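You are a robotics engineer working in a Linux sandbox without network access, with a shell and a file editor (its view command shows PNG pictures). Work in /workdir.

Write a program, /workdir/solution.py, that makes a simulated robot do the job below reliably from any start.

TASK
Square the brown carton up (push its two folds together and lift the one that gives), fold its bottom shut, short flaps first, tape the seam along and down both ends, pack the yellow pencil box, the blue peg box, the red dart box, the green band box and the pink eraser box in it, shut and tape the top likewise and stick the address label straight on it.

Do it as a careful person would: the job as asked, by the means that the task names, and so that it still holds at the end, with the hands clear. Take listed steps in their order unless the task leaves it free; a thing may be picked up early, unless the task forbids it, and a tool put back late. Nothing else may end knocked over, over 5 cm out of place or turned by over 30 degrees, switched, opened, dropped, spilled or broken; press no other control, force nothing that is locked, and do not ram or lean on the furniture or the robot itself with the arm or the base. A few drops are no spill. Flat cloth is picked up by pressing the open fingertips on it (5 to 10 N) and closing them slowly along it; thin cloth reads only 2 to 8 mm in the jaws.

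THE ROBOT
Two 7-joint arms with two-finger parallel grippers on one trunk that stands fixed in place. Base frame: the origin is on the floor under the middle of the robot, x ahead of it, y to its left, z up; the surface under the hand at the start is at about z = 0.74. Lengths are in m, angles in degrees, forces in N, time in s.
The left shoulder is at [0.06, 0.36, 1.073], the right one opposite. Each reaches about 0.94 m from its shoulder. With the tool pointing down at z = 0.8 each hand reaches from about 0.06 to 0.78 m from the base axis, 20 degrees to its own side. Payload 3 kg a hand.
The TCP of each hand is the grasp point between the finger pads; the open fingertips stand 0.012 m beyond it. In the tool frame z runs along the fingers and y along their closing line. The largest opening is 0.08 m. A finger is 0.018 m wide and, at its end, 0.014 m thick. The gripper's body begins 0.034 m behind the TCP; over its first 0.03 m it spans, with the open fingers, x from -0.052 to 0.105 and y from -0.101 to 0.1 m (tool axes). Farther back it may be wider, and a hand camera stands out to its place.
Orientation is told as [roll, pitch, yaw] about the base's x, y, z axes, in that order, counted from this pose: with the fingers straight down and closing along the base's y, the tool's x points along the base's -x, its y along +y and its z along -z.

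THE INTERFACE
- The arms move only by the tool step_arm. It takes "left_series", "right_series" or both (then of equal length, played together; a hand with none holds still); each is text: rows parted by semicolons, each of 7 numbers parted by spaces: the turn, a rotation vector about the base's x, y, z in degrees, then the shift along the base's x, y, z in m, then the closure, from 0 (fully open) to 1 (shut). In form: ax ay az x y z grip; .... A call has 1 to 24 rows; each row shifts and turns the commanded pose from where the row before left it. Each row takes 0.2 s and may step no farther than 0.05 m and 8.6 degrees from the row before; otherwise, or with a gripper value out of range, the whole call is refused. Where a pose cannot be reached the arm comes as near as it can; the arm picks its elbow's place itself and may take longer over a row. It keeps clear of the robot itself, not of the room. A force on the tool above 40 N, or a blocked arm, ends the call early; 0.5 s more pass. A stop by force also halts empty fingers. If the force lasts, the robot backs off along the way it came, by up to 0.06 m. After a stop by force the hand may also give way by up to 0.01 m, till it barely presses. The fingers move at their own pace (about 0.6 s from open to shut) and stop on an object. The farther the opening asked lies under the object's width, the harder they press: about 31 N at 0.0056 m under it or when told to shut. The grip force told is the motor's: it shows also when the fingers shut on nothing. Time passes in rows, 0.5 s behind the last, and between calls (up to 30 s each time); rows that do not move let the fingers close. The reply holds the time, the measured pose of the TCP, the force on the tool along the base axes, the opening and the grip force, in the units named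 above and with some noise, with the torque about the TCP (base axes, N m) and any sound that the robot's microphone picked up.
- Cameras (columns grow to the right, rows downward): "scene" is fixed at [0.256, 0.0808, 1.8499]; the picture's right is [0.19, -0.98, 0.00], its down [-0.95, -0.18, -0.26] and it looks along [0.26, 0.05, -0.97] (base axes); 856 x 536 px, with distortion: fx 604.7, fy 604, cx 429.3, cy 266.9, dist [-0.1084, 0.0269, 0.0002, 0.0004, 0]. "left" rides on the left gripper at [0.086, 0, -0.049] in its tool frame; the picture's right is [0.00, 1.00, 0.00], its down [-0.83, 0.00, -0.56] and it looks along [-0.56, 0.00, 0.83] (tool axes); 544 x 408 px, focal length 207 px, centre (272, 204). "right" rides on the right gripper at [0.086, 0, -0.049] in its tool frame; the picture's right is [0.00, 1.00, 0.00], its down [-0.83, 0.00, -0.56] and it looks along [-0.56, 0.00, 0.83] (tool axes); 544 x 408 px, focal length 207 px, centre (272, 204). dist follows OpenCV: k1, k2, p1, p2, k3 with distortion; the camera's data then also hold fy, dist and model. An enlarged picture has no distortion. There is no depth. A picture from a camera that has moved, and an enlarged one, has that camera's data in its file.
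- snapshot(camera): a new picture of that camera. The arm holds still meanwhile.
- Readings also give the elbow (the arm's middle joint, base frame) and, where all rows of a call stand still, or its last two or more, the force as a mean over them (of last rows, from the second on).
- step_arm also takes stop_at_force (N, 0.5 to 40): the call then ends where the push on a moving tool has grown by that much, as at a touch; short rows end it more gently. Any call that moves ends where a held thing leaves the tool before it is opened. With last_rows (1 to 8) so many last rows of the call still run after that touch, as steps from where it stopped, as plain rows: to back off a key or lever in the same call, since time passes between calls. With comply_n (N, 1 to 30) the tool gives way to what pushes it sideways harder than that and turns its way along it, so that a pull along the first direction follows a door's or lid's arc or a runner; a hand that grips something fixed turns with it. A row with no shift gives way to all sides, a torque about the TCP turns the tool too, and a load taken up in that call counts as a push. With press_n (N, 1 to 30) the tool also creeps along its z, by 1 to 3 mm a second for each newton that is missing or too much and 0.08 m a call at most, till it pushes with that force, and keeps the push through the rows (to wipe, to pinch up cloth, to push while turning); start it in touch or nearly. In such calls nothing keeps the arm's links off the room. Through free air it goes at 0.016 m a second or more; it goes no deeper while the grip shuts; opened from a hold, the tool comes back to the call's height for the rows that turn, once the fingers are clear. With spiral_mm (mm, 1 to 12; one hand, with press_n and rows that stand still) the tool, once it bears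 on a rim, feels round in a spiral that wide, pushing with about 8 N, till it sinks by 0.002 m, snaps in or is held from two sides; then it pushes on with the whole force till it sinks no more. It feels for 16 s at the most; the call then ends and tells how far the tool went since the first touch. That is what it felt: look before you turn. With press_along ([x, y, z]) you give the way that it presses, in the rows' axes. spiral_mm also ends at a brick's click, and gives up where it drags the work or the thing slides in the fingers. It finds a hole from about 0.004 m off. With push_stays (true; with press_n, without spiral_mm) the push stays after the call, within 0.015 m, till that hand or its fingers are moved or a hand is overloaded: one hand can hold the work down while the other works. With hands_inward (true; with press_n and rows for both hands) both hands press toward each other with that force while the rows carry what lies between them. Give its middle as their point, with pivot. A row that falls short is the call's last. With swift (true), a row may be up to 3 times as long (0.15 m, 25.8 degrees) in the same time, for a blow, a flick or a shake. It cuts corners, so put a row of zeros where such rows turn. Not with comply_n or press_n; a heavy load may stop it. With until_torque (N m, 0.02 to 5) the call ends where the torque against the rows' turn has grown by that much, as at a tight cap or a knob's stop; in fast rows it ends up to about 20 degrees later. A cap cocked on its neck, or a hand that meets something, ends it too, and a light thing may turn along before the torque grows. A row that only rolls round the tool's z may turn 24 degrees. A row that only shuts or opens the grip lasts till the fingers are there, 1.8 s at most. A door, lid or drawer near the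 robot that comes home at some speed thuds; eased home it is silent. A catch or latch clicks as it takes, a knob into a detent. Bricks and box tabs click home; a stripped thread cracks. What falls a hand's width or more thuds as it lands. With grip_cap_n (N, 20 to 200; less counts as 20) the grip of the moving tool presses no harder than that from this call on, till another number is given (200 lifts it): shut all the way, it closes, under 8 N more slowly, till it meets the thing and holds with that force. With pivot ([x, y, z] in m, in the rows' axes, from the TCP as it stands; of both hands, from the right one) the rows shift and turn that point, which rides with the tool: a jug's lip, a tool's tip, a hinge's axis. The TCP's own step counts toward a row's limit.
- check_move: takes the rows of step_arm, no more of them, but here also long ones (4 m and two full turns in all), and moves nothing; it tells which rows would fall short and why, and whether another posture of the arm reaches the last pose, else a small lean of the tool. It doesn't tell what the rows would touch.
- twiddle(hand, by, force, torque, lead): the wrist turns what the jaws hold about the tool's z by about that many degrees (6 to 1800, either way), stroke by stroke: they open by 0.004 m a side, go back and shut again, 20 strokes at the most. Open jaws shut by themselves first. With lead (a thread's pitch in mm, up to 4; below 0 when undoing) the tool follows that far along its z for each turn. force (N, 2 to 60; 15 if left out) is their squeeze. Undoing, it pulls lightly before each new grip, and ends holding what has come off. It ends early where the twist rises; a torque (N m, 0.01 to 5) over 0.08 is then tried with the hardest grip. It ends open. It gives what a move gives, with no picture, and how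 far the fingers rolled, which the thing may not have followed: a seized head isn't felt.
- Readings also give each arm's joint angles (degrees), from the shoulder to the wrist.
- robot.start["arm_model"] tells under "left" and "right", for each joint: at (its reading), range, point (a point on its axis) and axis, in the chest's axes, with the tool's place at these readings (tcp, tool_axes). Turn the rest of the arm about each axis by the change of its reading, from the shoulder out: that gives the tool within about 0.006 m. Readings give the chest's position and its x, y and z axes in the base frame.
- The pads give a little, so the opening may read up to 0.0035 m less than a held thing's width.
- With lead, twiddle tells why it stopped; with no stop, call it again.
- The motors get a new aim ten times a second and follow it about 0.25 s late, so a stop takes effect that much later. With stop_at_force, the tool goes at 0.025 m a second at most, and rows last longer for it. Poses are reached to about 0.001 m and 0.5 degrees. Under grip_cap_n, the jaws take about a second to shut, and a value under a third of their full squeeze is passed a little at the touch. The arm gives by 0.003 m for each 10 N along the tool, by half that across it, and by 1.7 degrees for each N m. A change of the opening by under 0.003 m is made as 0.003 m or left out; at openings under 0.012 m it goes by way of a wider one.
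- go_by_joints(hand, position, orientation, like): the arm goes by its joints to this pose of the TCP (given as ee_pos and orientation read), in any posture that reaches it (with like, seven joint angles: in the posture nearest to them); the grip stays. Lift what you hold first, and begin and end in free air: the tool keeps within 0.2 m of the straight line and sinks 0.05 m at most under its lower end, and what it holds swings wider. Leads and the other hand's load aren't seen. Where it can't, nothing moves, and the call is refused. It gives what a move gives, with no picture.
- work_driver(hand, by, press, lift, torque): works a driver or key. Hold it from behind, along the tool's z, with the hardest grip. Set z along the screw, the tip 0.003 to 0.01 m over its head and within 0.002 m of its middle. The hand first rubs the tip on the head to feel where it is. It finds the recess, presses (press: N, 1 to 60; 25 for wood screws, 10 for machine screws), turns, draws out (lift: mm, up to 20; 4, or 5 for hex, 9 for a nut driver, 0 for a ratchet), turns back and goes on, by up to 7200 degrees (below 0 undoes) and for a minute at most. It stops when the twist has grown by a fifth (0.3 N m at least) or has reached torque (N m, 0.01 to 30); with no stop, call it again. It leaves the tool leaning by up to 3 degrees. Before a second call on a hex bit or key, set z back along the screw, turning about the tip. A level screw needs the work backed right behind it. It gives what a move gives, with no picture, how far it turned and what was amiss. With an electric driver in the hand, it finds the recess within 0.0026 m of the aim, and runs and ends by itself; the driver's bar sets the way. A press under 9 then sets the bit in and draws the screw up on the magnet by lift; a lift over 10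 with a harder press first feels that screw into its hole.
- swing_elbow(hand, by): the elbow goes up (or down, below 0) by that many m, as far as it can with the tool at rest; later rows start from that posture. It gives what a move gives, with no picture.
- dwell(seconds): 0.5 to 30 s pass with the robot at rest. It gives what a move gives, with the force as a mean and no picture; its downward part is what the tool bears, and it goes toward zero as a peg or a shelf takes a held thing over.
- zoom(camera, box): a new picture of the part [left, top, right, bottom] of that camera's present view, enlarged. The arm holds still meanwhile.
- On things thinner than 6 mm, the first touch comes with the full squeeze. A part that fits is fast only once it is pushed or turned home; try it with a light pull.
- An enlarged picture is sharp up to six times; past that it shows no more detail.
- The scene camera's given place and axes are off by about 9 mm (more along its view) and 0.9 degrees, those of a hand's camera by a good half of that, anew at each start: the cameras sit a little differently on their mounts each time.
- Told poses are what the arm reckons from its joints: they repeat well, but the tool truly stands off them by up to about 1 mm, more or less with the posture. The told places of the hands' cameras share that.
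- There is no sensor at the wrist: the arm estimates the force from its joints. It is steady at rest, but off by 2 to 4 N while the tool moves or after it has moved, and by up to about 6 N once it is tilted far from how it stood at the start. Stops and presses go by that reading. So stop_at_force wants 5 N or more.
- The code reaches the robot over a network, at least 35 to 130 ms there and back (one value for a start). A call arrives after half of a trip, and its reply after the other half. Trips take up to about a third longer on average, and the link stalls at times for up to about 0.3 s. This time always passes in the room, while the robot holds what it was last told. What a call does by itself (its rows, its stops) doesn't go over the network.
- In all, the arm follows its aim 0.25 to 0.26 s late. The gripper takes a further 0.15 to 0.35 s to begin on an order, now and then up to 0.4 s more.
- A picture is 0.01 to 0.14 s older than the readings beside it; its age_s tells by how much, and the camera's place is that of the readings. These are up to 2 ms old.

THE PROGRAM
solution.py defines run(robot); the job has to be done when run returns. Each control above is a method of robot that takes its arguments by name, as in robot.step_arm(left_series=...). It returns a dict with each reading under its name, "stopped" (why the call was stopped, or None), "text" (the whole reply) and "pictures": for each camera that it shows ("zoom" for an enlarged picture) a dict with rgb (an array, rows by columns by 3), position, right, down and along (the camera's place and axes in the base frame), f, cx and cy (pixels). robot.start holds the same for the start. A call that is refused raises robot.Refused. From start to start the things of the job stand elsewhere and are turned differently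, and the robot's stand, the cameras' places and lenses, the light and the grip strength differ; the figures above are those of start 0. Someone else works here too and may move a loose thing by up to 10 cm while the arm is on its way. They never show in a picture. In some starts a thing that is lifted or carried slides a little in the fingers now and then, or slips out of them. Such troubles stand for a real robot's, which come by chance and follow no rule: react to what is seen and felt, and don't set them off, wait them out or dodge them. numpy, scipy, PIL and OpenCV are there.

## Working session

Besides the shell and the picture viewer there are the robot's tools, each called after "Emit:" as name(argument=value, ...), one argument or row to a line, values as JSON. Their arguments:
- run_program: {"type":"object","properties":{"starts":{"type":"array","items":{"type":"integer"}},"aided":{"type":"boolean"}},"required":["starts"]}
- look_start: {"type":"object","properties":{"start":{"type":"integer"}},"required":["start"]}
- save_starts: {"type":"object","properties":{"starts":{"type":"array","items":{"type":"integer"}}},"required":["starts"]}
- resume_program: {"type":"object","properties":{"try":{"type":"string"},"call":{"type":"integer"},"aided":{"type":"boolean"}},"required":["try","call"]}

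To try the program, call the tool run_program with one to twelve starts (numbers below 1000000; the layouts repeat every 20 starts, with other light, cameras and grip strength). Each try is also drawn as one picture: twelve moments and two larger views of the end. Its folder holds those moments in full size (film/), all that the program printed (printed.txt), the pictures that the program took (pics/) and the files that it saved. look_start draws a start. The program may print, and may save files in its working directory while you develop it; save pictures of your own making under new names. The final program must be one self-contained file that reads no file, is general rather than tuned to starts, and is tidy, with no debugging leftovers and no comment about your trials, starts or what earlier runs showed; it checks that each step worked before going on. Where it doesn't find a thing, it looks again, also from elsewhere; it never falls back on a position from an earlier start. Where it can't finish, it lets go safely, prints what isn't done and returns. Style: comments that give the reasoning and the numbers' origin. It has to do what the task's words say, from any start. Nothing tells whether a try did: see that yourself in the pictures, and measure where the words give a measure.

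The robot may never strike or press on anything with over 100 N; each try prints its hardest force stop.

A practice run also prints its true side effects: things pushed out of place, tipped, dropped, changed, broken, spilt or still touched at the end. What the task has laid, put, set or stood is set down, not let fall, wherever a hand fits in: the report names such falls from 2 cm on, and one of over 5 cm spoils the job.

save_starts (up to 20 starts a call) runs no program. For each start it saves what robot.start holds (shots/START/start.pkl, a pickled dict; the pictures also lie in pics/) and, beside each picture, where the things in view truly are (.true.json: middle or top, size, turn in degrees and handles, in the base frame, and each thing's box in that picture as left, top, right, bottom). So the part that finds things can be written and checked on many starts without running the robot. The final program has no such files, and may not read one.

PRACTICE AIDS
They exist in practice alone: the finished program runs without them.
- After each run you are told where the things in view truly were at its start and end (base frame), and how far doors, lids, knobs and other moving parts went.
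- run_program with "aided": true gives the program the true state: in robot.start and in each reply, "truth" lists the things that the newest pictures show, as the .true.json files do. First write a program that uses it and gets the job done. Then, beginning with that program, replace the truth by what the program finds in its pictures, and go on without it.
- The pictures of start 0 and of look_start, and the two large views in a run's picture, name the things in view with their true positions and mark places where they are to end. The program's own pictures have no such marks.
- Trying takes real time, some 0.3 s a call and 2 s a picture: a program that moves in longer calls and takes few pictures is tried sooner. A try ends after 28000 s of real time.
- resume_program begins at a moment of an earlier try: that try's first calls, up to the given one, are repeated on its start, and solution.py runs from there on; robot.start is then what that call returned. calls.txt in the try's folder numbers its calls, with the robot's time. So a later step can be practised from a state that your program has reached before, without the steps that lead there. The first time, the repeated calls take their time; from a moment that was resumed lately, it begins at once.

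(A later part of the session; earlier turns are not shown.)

```bash
cd /workdir; sed -n 1,330p dev/job.py
```

```text
# ---------------------------------------------------------------- the job

CAMERA_PLACE = vec(0.086, 0, -0.049)
TIP = vec(0, 0, 0.012)  # the fingertips, in tool axes,
TIP_EDGE = vec(0.009, 0, 0.012)  # and their edge on the camera's side
OPEN, SHUT = 0.0, 1.0
WORK_Y = 0.05  # here both arms reach all round the carton, between the tray and the gun


def closure(opening):
    return float(np.clip(1 - opening / 0.08, 0, 1))


def leaning(outward, degrees, camera):
    """Tool axes of a hand that points down, its wrist leaning toward outward."""
    return tool_axes(-outward * sin(degrees) - Z * cos(degrees), camera)


def lowest_tip(R):
    """From the TCP to the lowest corner of the shut fingertips."""
    corners = grid((-0.009, 0.009), (-0.014, 0.014), (0.012,)) @ R.T
    return corners[corners[:, 2].argmin()]


def raised(pose, by):
    return (pose[0] + by * Z if np.isscalar(by) else pose[0] + by, *pose[1:])


def flap_edge(carton, side, along, degrees, radius=FLAP):
    """Point on the outer face of a flap that is folded in by degrees, radius from its crease.

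    At the flap's edge it lies up to 0.002 m deep in the card: a fingertip that presses so on
    the edge leads the flap by friction, and keeps the light carton from sliding away.
    """
    middle, way, inward, _, crease = carton.wall(side)
    if radius == FLAP:
        radius -= min(0.002, 0.0012 * cos(degrees) / max(sin(degrees), 0.01))
    return (middle + way * along + Z * crease + radius * (inward * sin(degrees) + Z * cos(degrees))
            + CARD * (Z * sin(degrees) - inward * cos(degrees)))


def tumble(before, after, clearance, steps):
    """Rigid moves (a function of a pose each) that turn the carton over, just clear of the table."""
    (c0, axes0, corners), (c1, axes1) = before, after
    moves = []
    for f in np.linspace(0, 1, steps):
        Q = Rotation.from_rotvec(turn_between(axes0, axes1) * f, degrees=True).as_matrix()
        c = c0 + (c1 - c0) * f
        c[2] = TABLE - ((corners - c0) @ Q.T)[:, 2].min() + clearance * min(1, 4 * f, 4 * (1 - f) + 0.1)
        moves.append(lambda pose, c=c, Q=Q: (c + Q @ (pose[0] - c0), Q @ pose[1], *pose[2:]))
    return moves


class Job(Mover):
    """The steps of the job. Each looks where its things are now, acts, and checks the outcome."""

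    def __init__(self, robot):
        super().__init__(robot)
        self.carton = self.work_x = self.gun_rest = self.feeder = None
        self.seen = {}  # where each thing was last seen

    # -------- looking

    def park(self, arm):
        """Out of the other hand's way, high over its own side of the table."""
        spot = vec(0.45, -0.42 if arm is self.right else 0.32, 1.08)
        if np.linalg.norm(arm.pose[0] - spot) > 0.02:
            self.reach(arm, (spot, tool_axes(-Z, -X + 0.5 * arm.sign * Y)))

    def view(self, arm, point, side, slant, distance, size):
        """A picture of what lies round point, from that distance, slant degrees off the vertical toward side."""
        # The fingers hide what lies over 55 degrees off the tool's axis; 25 is the middle of the rest.
        R = leaning(side, slant - 25, side)
        self.reach(arm, (point + distance * (side * sin(slant) + Z * cos(slant)) - R @ CAMERA_PLACE, R))
        return self.eyes.look(arm, point, size)

    def search(self, arm, name, find, size, distance, facing=0):
        """Find a thing where it was last seen, else from higher up and from other sides."""
        spot = self.seen[name]
        for more, turn in ((0, 0), (0.1, 0), (0.1, -60 * arm.sign), (0.1, 60 * arm.sign), (0.2, 0)):
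            side = -heading(facing + turn)
            try:
                found = find(self.view(arm, spot, side, 20, distance + more, size + 4 * more))
                if found is not None and (more or np.linalg.norm((found[0] - spot)[:2]) > size / 5):
                    found = find(self.view(arm, found[0], side, 20, distance, size))
            except NoWay:
                continue
            if found is not None:
                self.seen[name] = found[0]
                return found
        raise Failed(f"the {name} is not to be seen")

    def keep(self, carton):
        self.carton = carton
        corners = carton.corners()
        self.blocks["carton"] = (corners.min(0), corners.max(0))
        return carton

    def see_carton(self, arm, side=None, slant=25):
        """Measure the carton, which is expected to be as self.carton says."""
        expected = self.keep(self.carton)
        top = vec(expected.x, expected.y, expected.corners()[:, 2].max() - 0.04)
        if side is None:
            side = arm.sign * expected.n
        for turn, more in ((0, 0), (35 * arm.sign, 0.04), (-35 * arm.sign, 0.08)):
            try:
                found = self.eyes.carton(self.view(arm, top, rot(Z, turn) @ side, slant, 0.25 + more, 0.44 + 2 * more),
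                                         expected)
            except NoWay:
                continue
            if found is not None:
                return self.keep(found)
        raise Failed("the carton is not to be seen as it should stand")

    def survey(self):
        """Three pictures with each hand, well turned against each other: they tell how its camera sits."""
        views = []
        for arm in (self.right, self.left):
            out = -arm.sign * Y
            for spot, lean, by, camera in ((vec(0.40, 0, 1.10) + out * 0.12, X, 12, -X),
                                           (vec(0.50, 0, 1.02) + out * 0.14, out, 12, out - 0.5 * X),
                                           (vec(0.46, 0, 1.04) + out * 0.10, out, 10, -out - 0.5 * X)):
                self.reach(arm, (spot, leaning(lean, by, camera)))
                views.append(self.eyes.look(arm))
            if arm is self.right:
                self.park(arm)
        self.eyes.calibrate(views)
        self.wall, self.leaflet = self.eyes.bounds(views)
        self.seen, self.feeder = self.eyes.first_sight(views)

    # -------- squaring

    def align_flat(self):
        """Slide the flat carton square before the robot, with room for a finger at each fold."""
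        arm, goal = self.left, None
        for _ in range(4):
            middle, across = self.search(arm, "carton", self.eyes.flat, 0.55, 0.3)
            if goal is None:
                self.work_x = float(np.clip(middle[0], 0.47, 0.52))
                goal = vec(self.work_x, self.eyes.free_lane(self.seen, middle), middle[2])
            turn = wrap(90 - np.degrees(np.arctan2(across[1], across[0])), 180)
            if abs(turn) < 4 and np.linalg.norm(goal - middle) < 0.012:
                return middle, rot(Z, -turn) @ Y
            # Two fingertips 0.003 m deep (10 N) hold it better than the table does.
            press = Z * (TABLE + 0.012 + TIP[2] - 0.003 - middle[2])
            start, end = (middle + press, rot(Z, -turn) @ DOWN, OPEN), (goal + press, DOWN, OPEN)
            self.reach(arm, [raised(start, 0.08), start, end])
            self.line(arm, raised(start, 0.012))
            self.line(arm, start, step=0.006)
            self.show("drag", arm)  # DEV
            self.line(arm, end, step=0.015, turn=5)
            self.show("dragged", arm)  # DEV
            self.shift(arm, Z * 0.08)
            self.seen["carton"] = goal
        raise Failed("the flat carton does not slide into place")

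    def square(self):
        """Push the folds together, lift the left one, and press the tube on past square.

        The creases spring back by about 55 degrees, so it is taken to their end, 135 degrees.
        """
        middle, e = self.align_flat()
        joint = vec(*(middle - e * (LONG - SHORT) / 2)[:2], TABLE)  # the crease that stays on the table

        def folds(opened, rise, push, lift=0.002):
            out = CARD * max(sin(rise), sin(opened - rise)) - push
            # The push opens the tube only if it bears close to the seam between the layers.
            left = joint + e * (LONG * cos(rise) + out) + Z * (LONG * sin(rise) + 0.0041 + lift)
            right = joint - e * (SHORT * cos(opened - rise) + out) + Z * (SHORT * sin(opened - rise) - 0.0028 + lift)
            Rl, Rr = leaning(e, max(10, opened / 2 - 15), -e), leaning(-e, max(0, opened / 2 - 15), e)
            return {self.left: (left - Rl @ TIP_EDGE, Rl, 0.3), self.right: (right - Rr @ TIP_EDGE, Rr, 0.3)}

        def through(*states, step=0.015):
            self.rows({arm: [state[arm] for state in states] for arm in self.arms}, step=step)

        diamond = [folds(a, a / 2, 0) for a in np.linspace(32, 143, 26)[1:]]
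        for arm in self.arms:
            self.reach(arm, [state[arm] for state in [folds(2, 0, -0.008, 0.08), folds(2, 0, 0, 0)] + diamond[::6]])
        through(folds(2, 0, -0.008, 0.012), step=0.04)
        through(folds(2, 0, -0.008, 0), step=0.006)
        through(folds(2, 0, 0.01, 0), step=0.006)  # the arms give: about 24 N
        self.show("push")  # DEV
        through(folds(10, 8, 0.01, 0), step=0.01)
        through(folds(16, 14, 0.002, 0), folds(24, 16, 0.001), folds(32, 18, 0), step=0.01)
        self.show("32")  # DEV
        through(*diamond)
        self.show("143")  # DEV
        # As the right hand gives way the tube opens out and leans over onto its short wall.
        self.shift(self.right, -e * 0.075, step=0.004)
        self.shift(self.left, e * 0.05, step=0.01)
        self.rows({arm: raised(arm.pose, Z * 0.08 - arm.sign * e * 0.07) for arm in self.arms})
        yaw = np.degrees(np.arctan2(-e[0], e[1]))
        self.keep(Carton(*(joint - e * 0.0235)[:2], yaw, 14, True, np.zeros((2, 4))))
        self.park(self.right)
        if abs(self.see_carton(self.left, -X, 50).skew) > 35:
            raise Failed("the carton has sprung back")

    def stand_up(self, x):
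        """Pinch the right long flap of the lying carton and stand it up with that end on top."""
        arm, carton = self.left, self.carton
        s, n, u = carton.axes.T
        # The fingers slant down by 35 degrees, so that the wrist can make the whole quarter turn.
        R = tool_axes(s * sin(35) - u * cos(35), -s * cos(35) - u * sin(35))
        pinch = (carton.wall(2)[0] + n * CARD / 2 + u * (RIM - 0.008) - s * 0.045, R)
        goal = carton.but(x=x, y=WORK_Y, yaw=carton.skew / 2 - 3, lying=False)
        way = [move(pinch) for move in
               tumble((carton.centre, carton.axes, carton.corners()), (goal.centre, goal.axes), 0.008, 16)]
        self.reach(arm, [raised(pinch, u * 0.06 + Z * 0.06), raised(pinch, u * 0.04)] + way[::3])
        self.line(arm, [(*raised(pinch, u * 0.04), closure(0.036)), pinch], step=0.02)
        self.jaws(arm, 0)
        self.show("pinch", arm)  # DEV
        if arm.width < 0.001:
            raise Failed("the fingers missed the flap")
        self.line(arm, way[1:], step=0.03)
        self.show("stood", arm)  # DEV
        self.jaws(arm, 0.03)
        self.shift(arm, Z * 0.06)
        self.keep(goal)
        self.see_carton(arm)

    # -------- folding

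    def fold_short_flaps(self):
        """Lead each short flap in by its edge, to 115 degrees: it springs back to about 55."""
        arm = self.left
        for side in (1, 0):
            for _ in range(3):
                carton = self.carton
                start = carton.flaps[0, side]
                if start > 45:
                    break
                inward, R = carton.wall(side)[2], tool_axes(-Z, -carton.n)

                def at(a):
                    if a <= 90:
                        return flap_edge(carton, side, -0.015, a) - inward * 0.004 - R @ TIP, R, SHUT
                    # Past level the tip's rear edge bears on the flap's face.
                    return flap_edge(carton, side, -0.015, a, FLAP - 0.018) + inward * 0.014 - R @ TIP, R, SHUT

                self.reach(arm, [raised(at(start), 0.04), at(start), at(115)])
                self.line(arm, raised(at(start), 0.012))
                self.line(arm, [at(start)] + [at(a) for a in (8, 16, 28, 40, 52, 65, 78, 90, 100, 108, 115)
                                              if a > start + 4], step=0.012)
                self.show("short", arm)  # DEV
                # Back along the arc: lifted straight, the tip would drag the carton.
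                self.line(arm, [at(a) for a in (100, 90, 75, 60, 45)] + [raised(at(45), 0.045)], step=0.02)
                self.keep(carton.folded(side, 55))
                self.see_carton(arm)
            else:
                raise Failed("a short flap does not stay folded")

    def fold_right_flap(self):
        """The long flaps jam on short ones that stand up, so the left hand holds those down meanwhile."""
        left, right, carton = self.left, self.right, self.carton
        n = carton.n
        hold = (carton.centre - n * 0.033 + Z * (SHORT_CREASE + 0.0135), leaning(-n, 5, -n), closure(0.07))
        R = leaning(n, 38, n)

        def at(a):
            if a <= 90 - 38:
                return flap_edge(carton, 2, -0.07, a) - R @ TIP, R, SHUT
            return flap_edge(carton, 2, -0.07, a, FLAP - 0.009 - 0.0012 * cos(a) / sin(a)) - R @ TIP_EDGE, R, SHUT

        self.reach(left, [raised(hold, 0.08), hold, raised(hold, 0.1), raised(hold, Z * 0.12 - n * 0.08)])
        self.line(left, raised(hold, 0.05))
        self.line(left, hold, step=0.01)
        self.show("held", left)  # DEV
        self.jaws(right, 0)
        self.reach(right, [raised(at(0), Z * 0.04 + n * 0.03), at(0), at(36)])
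        self.line(right, raised(at(0), 0.012))
        self.line(right, [at(a) for a in (0, 8, 16, 26, 36)], step=0.01)
        self.show("36")  # DEV
        self.line(left, [raised(hold, 0.1), raised(hold, Z * 0.12 - n * 0.08)])
        self.line(right, [at(a) for a in (48, 60, 75, 90)], step=0.012)
        self.show("90", right)  # DEV
        self.wait(2)  # the crease sets a little while it is held
        self.line(right, [at(a) for a in (75, 60, 48, 38)] + [raised(at(38), Z * 0.04 + n * 0.02)], step=0.02)
        self.shift(right, n * 0.15 + Z * 0.08)
        self.keep(carton.folded(2, 45).folded([0, 1], 85))

    def fold_left_flap(self):
        arm, carton = self.left, self.carton
        R = leaning(carton.s, 12, carton.s)

        def at(a):
            return flap_edge(carton, 3, 0.08, a) - carton.n * 0.004 - R @ TIP_EDGE, R, SHUT

        self.reach(arm, [raised(at(0), 0.05), at(0), at(90)])
        self.line(arm, raised(at(0), 0.012))
        self.line(arm, [at(a) for a in (0, 8, 16, 28, 40, 52, 65, 78, 90)], step=0.012)
        self.show("90", arm)  # DEV
        self.wait(2)
        self.line(arm, [at(a) for a in (75, 60, 48, 38)] + [raised(at(38), 0.02)], step=0.02)
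        self.shift(arm, Z * 0.05)
        self.keep(carton.folded(3, 45))

    def fold_shut(self):
        """Short flaps, long flaps, and the left hand stays on them at the near end."""
        arm = self.left
        self.fold_short_flaps()
        for side, fold in ((2, self.fold_right_flap), (3, self.fold_left_flap)):
            fold()
            if self.see_carton(arm).flaps[0, side] < 30:
                raise Failed("a long flap does not stay folded")
        carton = self.carton
        R = leaning(carton.s, 12, carton.s)
        hold = carton.top + carton.s * 0.08 - R @ TIP_EDGE
        # A fingertip on each flap's edge; the jaws shut as the edges come together.
        self.reach(arm, [(hold + Z * 0.1, R), (hold, R), (hold + Z * 0.06 - carton.n * 0.08, R)])
        self.line(arm, [(hold + Z * 0.1, R, 0.58), (hold + Z * 0.06, R)])
        self.line(arm, (hold + Z * 0.045, R), step=0.008)
        self.line(arm, [(hold + Z * z, R, grip) for z, grip in
                        ((0.04, 0.7), (0.035, 0.8), (0.028, 0.9), (0.02, SHUT), (-0.005, SHUT))], step=0.004)
        self.show("shut", arm)  # DEV
        self.keep(carton.folded([0, 1, 2, 3], 90))

    # -------- taping

    def off_feeder(self, pose):
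        """How far the hand's body keeps from the label feeder, seen from above."""
        middle, ahead = self.feeder
        body = pose[0] + grid((-0.022, 0.022), np.linspace(-0.102, 0.102, 21), (-0.034,)) @ pose[1].T - middle
        outside = np.abs(body @ np.c_[ahead, np.cross(Z, ahead)]) - FEEDER_WIDTH / 2
        return outside.max(1).min()

    def take_gun(self):
        arm = self.right
```

```bash
cd /workdir; sed -n 330,700p dev/job.py; cat dev/stub.py dev/devlib.py dev/mk.sh; tail -30 solution.py
```

```text
        arm = self.right
        for _ in range(4):
            self.line(arm, (*arm.pose, closure(0.056)))
            grip, ahead = self.search(arm, "tape gun", self.eyes.gun, 0.45, 0.27)
            pose, aside = (grip, tool_axes(-Z, -ahead) @ rot(Y, GUN_PITCH)), np.cross(Z, ahead)
            self.reach(arm, [raised(pose, 0.08), pose, raised(pose, 0.25)])
            shift = next((d for d in np.arange(0, 0.04, 0.005) if self.off_feeder(raised(pose, aside * d)) > 0.006), 0.04)
            if shift:
                # The hand's body would land on the label feeder: draw the gun aside by the top of its handle.
                print("   gun shift", shift)  # DEV
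                self.line(arm, raised(pose, 0.02), step=0.02)
                self.jaws(arm, 0)
                self.shift(arm, aside * shift, step=0.01)
                self.jaws(arm, 0.056)
                self.shift(arm, Z * 0.06)
                self.seen["tape gun"] = grip + aside * shift
                continue
            self.line(arm, pose, step=0.02)
            self.jaws(arm, 0)
            self.show("gun", arm)  # DEV
            if 0.015 < arm.width < 0.025:  # the handle is 0.021 m thick
                self.gun_rest = pose
                arm.load = np.array([(*rot(Y, -GUN_PITCH) @ vec(GUN_GRIP[0] - a, b - GUN_GRIP[1], 0), r)
                                     for a, b, r in GUN_BALLS])
                self.shift(arm, Z * 0.25)
                return
            self.jaws(arm, 0.056)
            self.shift(arm, Z * 0.1)
        raise Failed("the fingers do not get hold of the tape gun")

    def return_gun(self):
        arm, pose = self.right, self.gun_rest
        self.reach(arm, [raised(pose, 0.15), pose])
        self.line(arm, raised(pose, 0.015))
        self.line(arm, raised(pose, -0.01), stop_at_force=6, step=0.01)
        self.jaws(arm, 0.056)
        arm.load, self.gun_rest = arm.load[:0], None
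        self.shift(arm, Z * 0.15)

    def tape(self):
        """Roll one strip up the far end, along the seam and down the near end, and cut it there."""
        left, right = self.left, self.right
        carton = self.see_carton(right, unit(self.carton.n - 0.6 * self.carton.s), 45)
        top, s, n = carton.top, carton.s, carton.n
        self.take_gun()

        def gun(slope, along, up):
            """The roller's axis along and up from the top's middle; slope 90 is upright, 0 level, handle to the robot."""
            ahead = -s * cos(slope) - Z * sin(slope)
            grip = top + s * along + Z * up + ahead * GUN_GRIP[0] + np.cross(n, ahead) * GUN_GRIP[1] - n * 0.001
            return grip, tool_axes(-n, -ahead) @ rot(Y, GUN_PITCH)

        def roll(*states, step=0.008):
            for state in states:  # DEV
                self.line(right, gun(*state), step=step, turn=5); self.show(state)  # DEV
            return  # DEV
            self.line(right, [gun(*state) for state in states], step=step, turn=5)

        # The roll stands out behind the roller; the steeper the gun, the farther it keeps from the leaflet.
        def off_leaflet(pose):
            balls = np.r_[LINK_BALLS[-1], right.load]
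            return (self.off_leaflet(pose[0] + balls[:, :3] @ pose[1].T) - balls[:, 3]).min()

        first = next((a for a in range(FIRST, 90, -5) if off_leaflet(gun(a, -0.126, -0.05)) > 0.015), 90)
        print("   first", first, off_leaflet(gun(first, -0.126, -0.05)))  # DEV
        self.reach(right, [gun(first, -0.126, 0.1), gun(first, -0.126, -0.05), gun(100, -0.1035, 0.013), gun(100, 0, 0.013)])
        self.q()  # DEV
        self.line(right, gun(first, -0.126, -0.05), step=0.03)
        roll((first, -0.109, -0.05), step=0.004)
        roll((first, -0.109, -0.01), (first, -0.109, 0.007), (100, -0.1035, 0.013), (100, 0, 0.013))
        # Half a strip keeps the flaps down, so the left hand can change to the taped half.
        R = tool_axes(0.31 * s + 0.42 * n - 0.85 * Z, -s - n)
        hold = (top - s * 0.07 - n * 0.025 - Z * 0.005 - lowest_tip(R), R)
        ahead = right.follow(right.joints, [right.pose, gun(55, 0.06, 0.012), gun(22, 0.112, -0.078), gun(50, 0.116, -0.078)])
        self.line(left, [raised(left.pose, Z * 0.03 + s * 0.02), raised(left.pose, Z * 0.06 + s * 0.02 - n * 0.08)])
        self.reach(left, [raised(hold, Z * 0.06 - n * 0.13), raised(hold, 0.035), hold], ahead[6::3])
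        roll((72, 0.03, 0.013), (55, 0.06, 0.012))
        self.line(left, raised(hold, 0.035))
        self.line(left, hold, step=0.01)
        roll((40, 0.08, 0.012), (25, 0.1, 0.013), (22, 0.111, 0.01), (22, 0.115, 0.003), (22, 0.115, -0.006),
             (22, 0.112, -0.015), (22, 0.112, -0.045))
        # Off the wall for a loose span of tape, which the blade meets as the gun tips forward.
        roll((22, 0.121, -0.047), (22, 0.121, -0.073), (40, 0.118, -0.073), (46, 0.115, -0.073), (49, 0.114, -0.073), (51, 0.113, -0.072))
        roll((50, 0.14, -0.07))
        self.line(right, gun(60, 0.14, 0.05), step=0.02); self.show('up')
        self.line(left, [raised(hold, 0.04), raised(hold, Z * 0.07 - n * 0.14)])
        self.line(right, raised(gun(80, 0.1, 0.1), n * 0.1))
        self.return_gun()
        self.check_tape()

    def check_tape(self):
        arm = self.left
        carton = self.see_carton(arm)
        for k in (1, -1):
            self.view(arm, carton.top + carton.s * k * 0.09, unit(k * carton.s - (0.5 if k > 0 else 1.2) * carton.n), 45, 0.2, 0.25)
        self.look(carton.centre, .45)  # DEV
        if carton.flaps[0, 2:].min() < 80:
            raise Failed("the tape does not hold the flaps down")

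    # -------- turning over and packing

    def turn_over(self):
        """Both hands lay the carton on its far end; then it is stood up by a flap of its open end."""
        carton = self.carton
        s, n = carton.s, carton.n
        goal = Carton(self.work_x + 0.04, WORK_Y - 0.01, 0, 0, True, carton.flaps[::-1])
        moves = tumble((carton.centre, carton.axes, carton.corners()),
                       (goal.centre, goal.axes * vec(-1, 1, -1)), 0.02, 13)

        def grasp(arm, push):
            # Fingertips hold on a wall only when they point at it nearly level.
            R = rot(n, 25) @ tool_axes(-arm.sign * n * cos(8) - Z * sin(8), Z)
            side = carton.centre + s * 0.035 + Z * 0.005 + arm.sign * n * (SHORT / 2 + CARD - push)
            return side - R @ TIP_EDGE, R, 0.3

        for arm in self.arms:
            self.reach(arm, [raised(grasp(arm, -0.04), 0.1)] + [move(grasp(arm, 0)) for move in moves[::4]]
                       + [raised(moves[-1](grasp(arm, -0.04)), 0.1)])
        self.rows({arm: grasp(arm, -0.025) for arm in self.arms})
        self.rows({arm: grasp(arm, 0.007) for arm in self.arms}, step=0.008)
        self.show("press")  # DEV
        self.rows({arm: [move(grasp(arm, 0.007)) for move in moves[1:]] for arm in self.arms}, step=0.02)
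        self.show("turned")  # DEV
        self.rows({arm: moves[-1](grasp(arm, -0.025)) for arm in self.arms}, step=0.01)
        self.rows({arm: raised(moves[-1](grasp(arm, -0.04)), 0.1) for arm in self.arms})
        self.keep(goal)
        self.park(self.right)
        self.see_carton(self.left, -X, 50)
        self.stand_up(float(np.clip(self.leaflet - 0.22, 0.44, self.work_x)))

    def box_grasp(self, middle, along, size):
        """The plainest grasp that keeps the hand off the wall: (pose, width across, twist, shift, lean).

        Beside the wall the hand must be twisted against the box, or take it near its end; at full
        stretch it must lean.
        """
        grip = vec(*middle[:2], middle[2] + max(size[2] / 2 - 0.006, 0.016 - size[2] / 2))
        options = []
        for quarter in range(4):
            way, width = rot(Z, 90 * quarter) @ along, size[1 - quarter % 2]
            for twist, shift, lean in grid((0, 12, -12, 24, -24, 36, -36), (0, 0.02, -0.02), (0, 20)):
                if width / cos(twist) + 0.018 * abs(sin(twist) / cos(twist)) < 0.068 and abs(shift) < size[0] / 3.5:
                    camera = rot(Z, twist) @ way
                    pose = (grip + way * shift, leaning(-camera if camera[0] > 0 else camera, lean, camera))
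                    cost = abs(twist) / 30 + abs(shift) * 15 + lean / 40 + 0.3 * (quarter % 2) + 0.1 * camera @ (X - Y)
                    options.append((cost, pose, width, twist, shift, lean))
        for _, pose, *rest in sorted(options, key=lambda option: option[0]):
            hand = pose[0] + LINK_BALLS[-1][:, :3] @ pose[1].T
            if (hand[:, 1] + LINK_BALLS[-1][:, 3]).max() < self.wall - 0.006 and \
                    self.choose(self.left, [raised(pose, 0.08), pose, raised(pose, 0.2)])[1].max(initial=0) > 0.2:
                return pose, *rest
        raise Failed("the box lies where the hand cannot take it")

    def pack(self, name):
        """The hand is wider than the carton, so each box is let go as deep in it as the fingers go."""
        arm, place = self.left, BOXES[name][1]
        for _ in range(4):
            self.line(arm, (*arm.pose, OPEN))
            middle, along, size = self.search(arm, name, lambda view: self.eyes.box(view, name), 0.25, 0.22, 70)
            pose, width, twist, shift, lean = self.box_grasp(middle, along, size)
            print("  ", twist, shift, lean)  # DEV
            self.reach(arm, [raised(pose, 0.08), pose, raised(pose, 0.2)])
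            self.line(arm, (*raised(pose, 0.04), closure(width + 0.026 + abs(twist) / 2000)))
            self.line(arm, pose, step=0.02)
            self.jaws(arm, 0)
            self.show(name, arm)  # DEV
            if arm.width < width - 0.006:
                self.jaws(arm, 0.08)
                self.shift(arm, Z * 0.1)
                continue
            carton = self.carton
            turn = np.degrees(np.arctan2(*(carton.axes.T @ vec(*pose[1][:2, 0], 0))[:2])) + 180
            drop = (carton.centre + carton.s * place - carton.n * shift + Z * (0.086 + 0.0012 * lean), rot(Z, turn) @ pose[1])
            self.shift(arm, Z * 0.2)
            arm.load = np.array([(x - shift, 0, 0.01, 0.028) for x in (-0.03, 0, 0.03)])
            self.reach(arm, [raised(drop, 0.09), drop])
            self.line(arm, drop, step=0.03)
            self.jaws(arm, arm.width + 0.008)
            self.show("let go", arm)  # DEV
            arm.load = arm.load[:0]
            self.shift(arm, Z * 0.08)
            self.see_carton(arm)
            return
        raise Failed(f"the {name} does not get into the carton")

    # -------- the label

    def label(self):
        left, right = self.left, self.right
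        carton = self.see_carton(left)
        self.park(left)
        self.line(right, (*right.pose, closure(0.04)))
        middle, ahead = self.search(right, "address label", self.eyes.label, 0.25, 0.22)

        # The fingers slant down by 40 degrees or more, else the hand would meet the table. Close to the
        # shoulder they must slant more, and come from the side.
        for pitch, side in ((40, 15), (46, 25), (52, 35)):
            def pinching(way):
                return tool_axes(way * cos(pitch) - Z * sin(pitch), np.cross(Z, way)) @ rot(Y, side)

            R = pinching(ahead)
            pinch = (middle - ahead * (LABEL_LENGTH / 2 - 0.014) + Z * 0.001 - R @ TIP, R)
            peeled = raised(pinch, Z * 0.14 + ahead * 0.028)
            way = [raised(pinch, -R @ Z * 0.04), pinch, peeled]
            if self.choose(right, way)[1].max(initial=0) > 0.45:
                break
        print("  ", pitch, side)  # DEV
        self.reach(right, way)
        self.line(right, pinch, step=0.012)
        self.jaws(right, 0)
        self.show("label", right)  # DEV
        self.line(right, peeled, step=0.01)
        self.eyes.look(right, right.pose[0] + R @ Z * .05, .2)  # DEV
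        top, s, n = carton.top, carton.s, carton.n
        R = pinching(-s)
        place = top + n * 0.026
        far = place - s * LABEL_LENGTH / 2
        arc = [(far + 0.098 * (s * cos(a) + Z * sin(a)) - R @ TIP, R) for a in (50, 42, 34, 26, 18, 12, 8.5)]
        away = [raised(arc[-1], Z * 0.005 + s * 0.024), raised(arc[-1], Z * 0.03 + s * 0.04 + n * 0.04),
                raised(arc[-1], Z * 0.12 + n * 0.16)]
        right.load = np.array([(0, 0, z, 0.04) for z in (0.04, 0.08)])
        self.reach(right, [raised(arc[0], 0.05)] + arc + away)
        right.load = right.load[:0]
        self.line(right, arc, step=0.012)
        Q = leaning(-s, 28, -s - n)

        def dab(along, across, up):
            return place + s * along + n * across + Z * up - lowest_tip(Q), Q, SHUT

        self.jaws(left, 0)
        self.reach(left, [dab(-0.048, -0.02, 0.06), dab(-0.048, -0.02, 0)])
        self.line(left, dab(-0.048, -0.02, 0.01))
        self.line(left, dab(-0.048, -0.02, -0.003), step=0.005)
        self.show("pinned")  # DEV
        self.line(right, (*raised(right.pose, 0.005), closure(0.012)))
        self.wait()
        self.line(right, away[0], step=0.003)
        self.line(right, away[1:])
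        self.line(left, dab(-0.048, -0.02, 0.012), step=0.01)
        for along in (-0.015, 0.015, 0.044):
            self.line(left, [dab(along, 0, 0.016), dab(along, 0, -0.003), dab(along, 0, -0.003), dab(along, 0, 0.014)], step=0.008)
        self.shift(left, Z * 0.08)
        self.see_carton(left)
        self.eyes.label(self.eyes.look(left, place, 0.25))

    def steps(self):
        return [("look round", self.survey),
                ("square the carton", self.square),
                ("stand it bottom up", lambda: self.stand_up(self.work_x)),
                ("fold the bottom shut", self.fold_shut),
                ("tape the bottom", self.tape),
                ("turn the carton over", self.turn_over),
                *[("pack the " + name, lambda name=name: self.pack(name)) for name in BOXES],
                ("fold the top shut", self.fold_shut),
                ("tape the top", self.tape),
                ("stick the label on", self.label),
                ("take the hands clear", lambda: [self.park(arm) for arm in self.arms])]


# ---- truth-based eyes (development only)
import pickle
WALLS=[([0.42, 0.548], 0.69), ([0.511, 0.321], 0.548), ([0.821, 0.501], 0.698), ([0.618, 0.349], 0.645), ([0.47, 0.457], 0.65), ([0.495, 0.38], 0.545), ([0.559, 0.437], 0.555), ([0.485, 0.352], 0.605), ([0.41, 0.441], 0.547), ([0.563, 0.292], 0.55), ([0.606, 0.3], 0.592), ([0.645, 0.355], 0.548), ([0.53, 0.258], 0.54), ([0.638, 0.315], 0.548), ([0.45, 0.35], 0.55), ([0.495, 0.463], 0.592), ([0.582, 0.435], 0.586), ([0.476, 0.444], 0.54), ([0.343, 0.403], 0.52), ([0.64, 0.357], 0.64)]
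class View: pass
def take(job,arm,point=None,size=None):
    P,R=arm.measured
    if point is None: r=job.robot.snapshot(camera=arm.name); pic=r['pictures'][arm.name]
    else:
        C=R@np.c_[Y,vec(-.827,0,-.562),vec(-.562,0,.827)]; d=(point-P-R@vec(.086,0,-.049))@C
        u,v=272+206.9*d[0]/d[2],204+206.9*d[1]/d[2]; a=min(272,206.9*size/2/np.linalg.norm(d)*np.linalg.norm(d)/d[2]); b=a*.75
        u=min(max(u,a),544-a); v=min(max(v,b),408-b)
        r=job.robot.zoom(camera=arm.name,box=[int(max(0,u-a)),int(max(0,v-b)),int(min(544,u+a)),int(min(408,v+b))]); pic=r['pictures']['zoom']
    return r,pic
class TrueEyes:
    def __init__(s,job):
        s.job=job; s.n=0; s.known={t['name'].replace('brown carton ',''):t for t in job.robot.start.get('truth',[])}; s.log=[]
    def look(s,arm,point=None,size=None):
        r,pic=take(s.job,arm,point,size); v=View(); v.T={t['name'].replace('brown carton ',''):t for t in r.get('truth',[])}; s.known.update(v.T)
        s.n+=1; v.rec=dict(pic=pic,arm=arm.name,pose=arm.measured,truth=v.T,step=getattr(s.job,'now',''),joints={a.name:a.joints for a in s.job.arms},widths={a.name:a.width for a in s.job.arms},poses={a.name:a.measured for a in s.job.arms}); v.n=s.n; s.save(v); return v
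    def save(s,v,**k): v.rec.update(k); pickle.dump(v.rec,open(f'view{v.n:03d}.pkl','wb'))
    def calibrate(s,views): pass
    def bounds(s,views):
        K=s.known; t=K['grey stock tray']; c=np.array(t['centre']); P=c+grid((-.5,.5),(-.5,.5),(0,))*vec(*t['size'])@rot(Z,t['yaw']).T
        l=K.get('carton leaflet',dict(centre=[s._flat(K)[0][0]+.3],yaw=-90)); foot=l['centre'][0]-.0965-abs(.2*sin(l['yaw']+90))*.5
        w=min(WALLS,key=lambda a:np.linalg.norm(np.array(a[0])-K['yellow pencil box']['centre'][:2]))[1]; print('  wall',w,'leaflet',foot); return w,foot
    def first_sight(s,views):
        K=s.known; o={k:np.array(K[k]['centre']) for k in list(BOXES)+['address label']}; o['tape gun']=s._gun(K)[0]; o['carton']=s._flat(K)[0]; a=heading(wrap(K['address label']['yaw']+90,180)); return o,(o['address label']+a*FEEDER_SETBACK,a)
    def free_lane(s,seen,middle):
        t=s.known['grey stock tray']; P=np.array(t['centre'])+grid((-.5,.5),(-.5,.5),(0,))*vec(*t['size'])@rot(Z,t['yaw']).T
        lo=seen['tape gun'][1]+.095+.17; hi=P[:,1].min()-.17; return max((lo+hi)/2+.005,min(hi-.035,.05))
    def _flat(s,T):
        if 'brown carton' in T: t=T['brown carton']; e=-heading(t['yaw']); c=np.array(t['centre'])-e*.07
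        elif 'back wall' in T: t=T['back wall']; e=unit(np.cross(Z,t['axis'])*vec(1,1,0)); e=e*np.sign(e[1]); c=np.array(t['centre'])+e*.07
        else: return None
        c[2]=.748; return c,e
    def flat(s,v): o=s._flat(v.T); s.save(v,kind='flat',answer=o); return o
    def _gun(s,T):
        if 'red tape gun' not in T: return None
        t=T['red tape gun']; u=heading(t['yaw']); w=np.cross(Z,u); p=np.array(t['centre'])+u*(.138+GUN_GRIP[0])+w*(-.052+GUN_GRIP[1]); p[2]=GUN_MIDDLE; return p,u
    def gun(s,v): o=s._gun(v.T); s.save(v,kind='gun',answer=o); return o
    def box(s,v,name):
        t=v.T.get(name); o=t and (np.array(t['centre']),heading(t['yaw']),t['size']); s.save(v,kind=name,answer=o); return o
    def label(s,v):
        t=v.T.get('address label'); o=t and (np.array(t['centre']),heading(wrap(t['yaw']+90,180))); s.save(v,kind='label',answer=o); print('   label',t and [t[k] for k in('centre','yaw','tilt','foot_top_z')]); return o
    def carton(s,v,guess):
        o=true_carton(v.T,guess); s.save(v,kind='carton',guess=vars(guess),answer=o and vars(o))
        if o: print(f'   carton ({o.x:.3f},{o.y:.3f}) d({(o.x-guess.x)*1e3:.0f},{(o.y-guess.y)*1e3:.0f}) yaw {o.yaw:.1f} skew {o.skew:.1f}',f3(o.flaps[0],0),f3(o.flaps[1],0) if np.abs(wrap(o.flaps[1],90)).max()>3 else '',f'res {o.res*1e3:.1f}' if o.res>.001 else '')
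        return o
def true_carton(T,guess):
    obs=[]
    for k,t in T.items():
        lng=k=='brown carton' or k.startswith(('front','back'))
        if k=='brown carton' or k.endswith(' wall'): obs.append((lng,0,np.array(t['centre']),t))
        elif k.endswith(' flap'): obs.append((lng,1,np.array(t['pivot']),t))
    if len(obs)<2: return None
    def pts(c,lng,flap):
        o=[]
        for side in((2,3) if lng else (0,1)):
            m,w,inn,_,cr=c.wall(side); m=m-inn*CARD/2
            o+=[(m+c.u*cr,0,side),(m-c.u*cr,1,side)] if flap else [(m,0,side)]
        return o
    def near(c,o): return min(pts(c,o[0],o[1]),key=lambda q:np.linalg.norm(q[0]-o[2]))
    def mk(x): return guess.but(x=x[0],y=x[1],yaw=x[2],skew=x[3])
    x0=vec(guess.x,guess.y,guess.yaw,guess.skew)
    def f(x):
        c=mk(x); r=[near(c,o)[0]-o[2] for o in obs]
        for o in obs:
            if o[1]: a=np.array(o[3]['axis']); w=c.s if o[0] else c.m; r.append((a*np.sign(a@w)-w)*.05)
        return np.r_[np.ravel(r),(x-x0)*vec(.001,.001,1e-5,1e-5)]
    x=min((least_squares(f,x0+d,x_scale=vec(.01,.01,5,5)) for d in grid((0,-.06,.06),(0,-.06,.06),(0,))@np.eye(3,4)),key=lambda r:r.cost) if np.abs(f(x0)).max()>.02 else least_squares(f,x0,x_scale=vec(.01,.01,5,5))
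    c=mk(x.x); fl=c.flaps.copy()
    for o in obs:
        if o[1]: q=near(c,o); fl[q[1],q[2]]=o[3]['now']
    c=c.but(flaps=fl); c.res=float(np.sqrt(np.mean([np.sum((near(c,o)[0]-o[2])**2) for o in obs])))
    if c.res>.008: print('   carton does not fit',c.res,{k:(t.get('centre'),t.get('now')) for k,t in T.items() if 'wall' in k or k=='brown carton'}); return None
    return c


# ---- development aids (left out of the final file)
np.set_printoptions(precision=4, suppress=True, linewidth=200)
A=vec; T0=TABLE
def f3(v,n=1): return '('+','.join(f'{x:.{n}f}' for x in v)+')'
def _audit(s,lines):
    for arm,line in lines.items():
        path=arm.follow(arm.joints,[arm.pose]+line); r=s.room(arm,path,False).min(1)
        if len(lines)>1: r=r[:4]
        if r.min()<.0 and getattr(s,'warned',0)<6: s.warned=getattr(s,'warned',0)+1; print('  !audit',arm.name,'lim/wall/free/own/other',f3(r,2),f3(line[-1][0],3),f3(path[-1],0))
Mover.audit=_audit
def _pn(s,arm,o,c,poses,against):
    if len(c)==0: print('  !plan',arm.name,'no IK',f3(poses[0][0],3))
    elif c.max()<.4:
        k=c.argmax(); P=arm.follow(o[k],poses); r=s.room(arm,P,False,against); print('  !plan',arm.name,sys._getframe(2).f_code.co_name,f3(r.min(1),2),f3(r.argmin(1)/max(1,len(P)-1),1),f3(o[k],0),'->',f3(P[r.min(0).argmin()],0))
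import sys
Mover.plan_note=_pn
Mover.way_note=lambda s,arm,q: np.abs(q-arm.joints).max()>4 and print('  !way',arm.name,f3(q,0),f3(arm.joints,0))
def _show(s,tag='',*arms):
    print(f'[{tag}]'+''.join(f" |{a.name[0].upper()} {f3(a.measured[0]*1000,0)} e{f3((a.measured[0]-a.pose[0])*1000)} F{f3(a.force)} w{a.width*1000:.1f}" for a in arms or s.arms),*s.sounds); s.sounds.clear()
Mover.show=_show
def _look(s,p,w=0.5,c='scene'):
    if c=='scene':
        if not hasattr(s,'cam'): s.cam=s.robot.start.get('pictures',{}).get('scene') or s.robot.snapshot(camera='scene')['pictures']['scene']
        k=s.cam
    else:
        P,R=getattr(s,c).measured; k=dict(position=P+R@A(.086,0,-.049),right=R@Y,down=R@A(-.827,0,-.562),along=R@A(-.562,0,.827),f=206.9,cx=272,cy=204)
    d=np.asarray(p)-k['position']; z=d@k['along']; u=k['cx']+k['f']*(d@k['right'])/z; v=k['cy']+k['f']*(d@k['down'])/z; a=k['f']*w/2/z
    W,H=(856,536) if c=='scene' else (544,408); a=min(a,W/2); b=a*H/W
    u=min(max(u,a),W-a); v=min(max(v,b),H-b)
    r=s.robot.zoom(camera=c,box=[int(max(0,u-a)),int(max(0,v-b)),int(min(W,u+a)),int(min(H,v+b))])
    s.truth={t['name'].replace('brown carton ',''):t for t in r.get('truth',[])}
    T=s.truth; print('   ',{k.replace(' flap','').replace('bottom','b').replace('top','t'):v['now'] for k,v in T.items() if 'now' in v and(abs(v['now'])>2.5 and abs(v['now']-90)>1.5)}, [T['brown carton'][k] for k in('centre','yaw','tilt')] if 'brown carton' in T else '')
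    return r['pictures']['zoom']
Mover.look=_look
Mover.q=lambda s: print('   q',f3(s.left.joints,0),f3(s.right.joints,0))
def rectpose(b,z):
    T=b.truth
    if 'brown carton' in T: b.front=T['brown carton']
    f=np.array(b.front['centre']); s=heading(b.front['yaw']); s=-s if s[0]>0 else s; n=np.cross(Z,s); c=f+n*.07175; c[2]=z
    return c,s,n
def handR(side,n,tau,pitch=0): return rot(n,pitch)@tool_axes(-side*n*sin(tau)-Z*cos(tau),-side*n*cos(tau)+Z*sin(tau))
TIP=A(.009,0,.012)
def know8(j,c):
    j.wall,j.leaflet,j.work_x=.547,.6915,.478; j.feeder=(A(.548,-.485,.815),X)
    j.seen={'tape gun':A(.462,-.342,.768),'address label':A(.522,-.485,.815)}; j.keep(c)
#!/bin/bash
# development build: stdin may override things (FIRST, def setup(job) -> index of first step, LAST)
cd /workdir; { cat dev/core.py dev/motion.py dev/things.py dev/devlib.py dev/stub.py dev/job.py; echo; echo 'Eyes=TrueEyes; FIRST=110; LAST=99
def setup(j): return 0'; cat -; cat <<'F'
def run(robot):
    j=Job(robot); k=setup(j)
    for i,(name,step) in enumerate(j.steps()):
        if i<k or i>LAST: continue
        j.now=name; print('##',i,name,f"t={robot.dwell(seconds=.5)['time']:.0f}")
        try: step()
        except Failed as e: print('ABORT',e); j.show(); j.q(); j.look(A(.48,0,.85),.9); return
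F
} > solution.py
            self.line(left, [dab(along, 0, 0.016), dab(along, 0, -0.003), dab(along, 0, -0.003), dab(along, 0, 0.014)], step=0.008)
        self.shift(left, Z * 0.08)
        self.see_carton(left)
        self.eyes.label(self.eyes.look(left, place, 0.25))

    def steps(self):
        return [("look round", self.survey),
                ("square the carton", self.square),
                ("stand it bottom up", lambda: self.stand_up(self.work_x)),
                ("fold the bottom shut", self.fold_shut),
                ("tape the bottom", self.tape),
                ("turn the carton over", self.turn_over),
                *[("pack the " + name, lambda name=name: self.pack(name)) for name in BOXES],
                ("fold the top shut", self.fold_shut),
                ("tape the top", self.tape),
                ("stick the label on", self.label),
                ("take the hands clear", lambda: [self.park(arm) for arm in self.arms])]

Eyes=TrueEyes; FIRST=110; LAST=99
def setup(j): return 0
FIRST=95
def setup(j):
    know8(j,Carton(.466,.05,3.5,0,False,np.full((2,4),90))); j.left.pose=(j.left.pose[0]-Z*.0037,j.left.pose[1]); return 12
def run(robot):
    j=Job(robot); k=setup(j)
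    for i,(name,step) in enumerate(j.steps()):
        if i<k or i>LAST: continue
        j.now=name; print('##',i,name,f"t={robot.dwell(seconds=.5)['time']:.0f}")
        try: step()
        except Failed as e: print('ABORT',e); j.show(); j.q(); j.look(A(.48,0,.85),.9); return
```

Emit:
resume_program(
  try="063_start8",
  call=306,
  aided=true,
)

```text
start 8: the program ran to its end; ended at 505 s after 17 calls; force stops 0; side effects: kit carton back top is still touched; kit carton front top is still touched; picture: runs/064_start8/film.png
truly, at the start (base frame, m): brown carton middle [0.478, 0.02, 0.742], turned -90.0 degrees; yellow pencil box middle [0.41, 0.441, 0.754], turned 4.0 degrees; brown carton inside top [0.438, 0.02, 0.813], turned -90.0 degrees; blue peg box middle [0.413, 0.356, 0.76], turned 4.0 degrees; red dart box middle [0.422, 0.272, 0.755], turned 4.0 degrees; green band box middle [0.521, 0.415, 0.761], turned 4.0 degrees; pink eraser box middle [0.528, 0.315, 0.757], turned 4.0 degrees; address label middle [0.522, -0.485, 0.815], turned -90.0 degrees; brown carton back top flap middle [0.559, -0.12, 0.751], turned to 0.0 degrees (shut 90.0, open 0.0); brown carton front top flap middle [0.559, 0.02, 0.742], turned to 0.0 degrees (shut 90.0, open 0.0); brown carton left top flap middle [0.555, 0.05, 0.748], turned to 0.0 degrees (shut 90.0, open 0.0); brown carton back wall middle [0.478, -0.12, 0.751], turned to 178.0 degrees (shut 90.0, open 0.0); brown carton left wall middle [0.478, 0.05, 0.748], turned to 2.0 degrees (shut 90.0, open 0.0); carton leaflet middle [0.788, -0.055, 0.873], turned -90.0 degrees; brown carton back bottom flap middle [0.397, -0.12, 0.751], turned to 0.0 degrees (shut 90.0, open 0.0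); brown carton front bottom flap middle [0.397, 0.02, 0.742], turned to 0.0 degrees (shut 90.0, open 0.0)
truly, at the end (base frame, m): brown carton middle [0.462, 0.122, 0.787], turned 3.0 degrees; yellow pencil box middle [0.511, 0.052, 0.757], turned -88.0 degrees; brown carton inside top [0.466, 0.051, 0.748], turned 3.0 degrees; blue peg box middle [0.463, 0.051, 0.759], turned -87.0 degrees; red dart box middle [0.418, 0.048, 0.758], turned -86.0 degrees; green band box middle [0.509, 0.052, 0.784], turned -87.0 degrees; pink eraser box middle [0.421, 0.049, 0.782], turned -87.0 degrees; address label middle [0.522, -0.485, 0.815], turned -90.0 degrees; brown carton left top flap middle [0.4, 0.047, 0.829], turned to 90.0 degrees (shut 90.0, open 0.0); brown carton left wall middle [0.365, 0.044, 0.787], turned to 89.8 degrees (shut 90.0, open 0.0); brown carton back top flap middle [0.468, 0.014, 0.833], turned to 90.3 degrees (shut 90.0, open 0.0); brown carton front top flap middle [0.464, 0.087, 0.833], turned to 90.3 degrees (shut 90.0, open 0.0); brown carton left bottom flap middle [0.4, 0.047, 0.745], turned to 89.7 degrees (shut 90.0, open 0.0); brown carton back wall middle [0.471, -0.021, 0.787], turned to 90.1 degrees (shut 90.0, open 0.0); brown carton back bottom flap middle [0.468, 0.014, 0.742], turned to 90.0 degrees (shut 90.0, open 0.0); brown carton front bottom flap middle [0.464, 0.087, 0.742], turned to 90.0 degrees (shut 90.0, open 0.0)
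truly, parts that move: brown carton back top flap turns from 90 (shut) to 0 (open) degrees: 0 at the start, -0.3 to 90.3 on the way, 90.3 at the end; brown carton front top flap turns from 90 (shut) to 0 (open) degrees: 0 at the start, 0 to 90.3 on the way, 90.3 at the end; brown carton left top flap turns from 90 (shut) to 0 (open) degrees: 0 at the start, 0 to 108.7 on the way, 90 at the end; brown carton back wall turns from 90 (shut) to 0 (open) degrees: 178 at the start, 45 to 178 on the way, 90.1 at the end; brown carton left wall turns from 90 (shut) to 0 (open) degrees: 2 at the start, 2 to 135 on the way, 89.8 at the end; brown carton back bottom flap turns from 90 (shut) to 0 (open) degrees: 0 at the start, -1 to 90.3 on the way, 90 at the end; brown carton front bottom flap turns from 90 (shut) to 0 (open) degrees: 0 at the start, -1.3 to 90.3 on the way, 90 at the end; brown carton left bottom flap turns from 90 (shut) to 0 (open) degrees: 0 at the start, 0 to 109.5 on the way, 89.7 at the end
## 12 tape the top t=489
  !way right (31,12,2,121,26,50,-109) (26,12,7,121,24,50,-108)
   carton (0.466,0.050) d(0,0) yaw 3.6 skew 0.1 (90,90,90,90)  
ABORT the tape gun is not to be seen
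[] |L (392,45,848) e(-0.1,0.0,3.4) F(2.2,-0.4,11.4) w0.0 |R (383,-342,1154) e(-0.1,-0.1,0.2) F(-2.3,3.5,-0.2) w56.1
   q (48,9,-6,149,-31,15,74) (3,-40,0,142,0,83,3)
    {} [[0.462, 0.122, 0.787], 3.0, 90]
```

```bash
cd /workdir; sed -n 295,325p runs/063_start8/calls.txt | cut -c1-200; ls runs/064_start8 runs/064_start8/pics; cat dev/pv.py; grep -n "tape gun" -A2 runs/063_start8/printed.txt | head
```

```text
295 463.9 s step_arm
296 467.5 s step_arm
297 470.1 s dwell
298 471.7 s step_arm
299 472.6 s step_arm
300 476.0 s go_by_joints
301 476.0 s zoom
302 479.5 s go_by_joints
303 481.2 s step_arm
304 482.2 s step_arm
305 485.7 s step_arm
306 486.8 s dwell
307 488.2 s go_by_joints
308 488.3 s zoom
309 489.6 s step_arm
310 493.0 s go_by_joints
311 493.1 s zoom
312 494.5 s go_by_joints
313 495.8 s step_arm
314 497.5 s step_arm
315 498.5 s dwell
316 500.4 s step_arm
317 504.4 s go_by_joints
318 506.2 s step_arm
319 506.2 s zoom
runs/064_start8:
calls.txt
film
film.png
pics
printed.txt
solution.py
view001.pkl
view002.pkl
view003.pkl
view004.pkl
view005.pkl
view006.pkl

runs/064_start8/pics:
355_zoom.json
355_zoom.png
358_zoom.json
358_zoom.png
360_zoom.json
360_zoom.png
362_zoom.json
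362_zoom.png
365_zoom.json
365_zoom.png
367_zoom.json
367_zoom.png
368_scene.json
368_scene.png
369_zoom.json
369_zoom.png
# montage of saved views: pv.py RUN COLS WIDTH sel...   (sel: numbers, a:b, or text in step/kind)
import sys,glob,pickle,cv2,numpy as np,os
def load(run):
    d=glob.glob(f'/workdir/runs/{run}*')[0]; return [dict(pickle.load(open(f,'rb')),n=int(f[-7:-4]),run=os.path.basename(d)) for f in sorted(glob.glob(d+'/view*.pkl'))]
def sheet(ims,cols,W,out='/workdir/pics/m.png'):
    ims=[cv2.resize(i,(W,int(i.shape[0]*W/i.shape[1])),interpolation=cv2.INTER_AREA if W<i.shape[1] else cv2.INTER_CUBIC) for i in ims]; H=max(i.shape[0] for i in ims)
    M=np.zeros((H*-(-len(ims)//cols),W*cols,3),np.uint8)
    for k,i in enumerate(ims): M[k//cols*H:k//cols*H+i.shape[0],k%cols*W:k%cols*W+W]=i
    cv2.imwrite(out,M[...,::-1])
def tag(im,t): im=np.ascontiguousarray(im).copy(); cv2.putText(im,t,(4,18),0,.6,(0,0,0),3); cv2.putText(im,t,(4,18),0,.6,(255,255,0),1); return im
if __name__=='__main__':
    V=load(sys.argv[1]); o=[]
    for s in sys.argv[4:] or [':']:
        if ':' in s: a,b=s.split(':'); o+=V[int(a) if a else None:int(b) if b else None]
        elif s.isdigit(): o+=[v for v in V if v['n']==int(s)]
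        else: o+=[v for v in V if s in v['step'] or s in v.get('kind','')]
    sheet([tag(v['pic']['rgb'],f"{v['n']} {v['arm'][0]} {v.get('kind','')}") for v in o],int(sys.argv[2]),int(sys.argv[3]))
```

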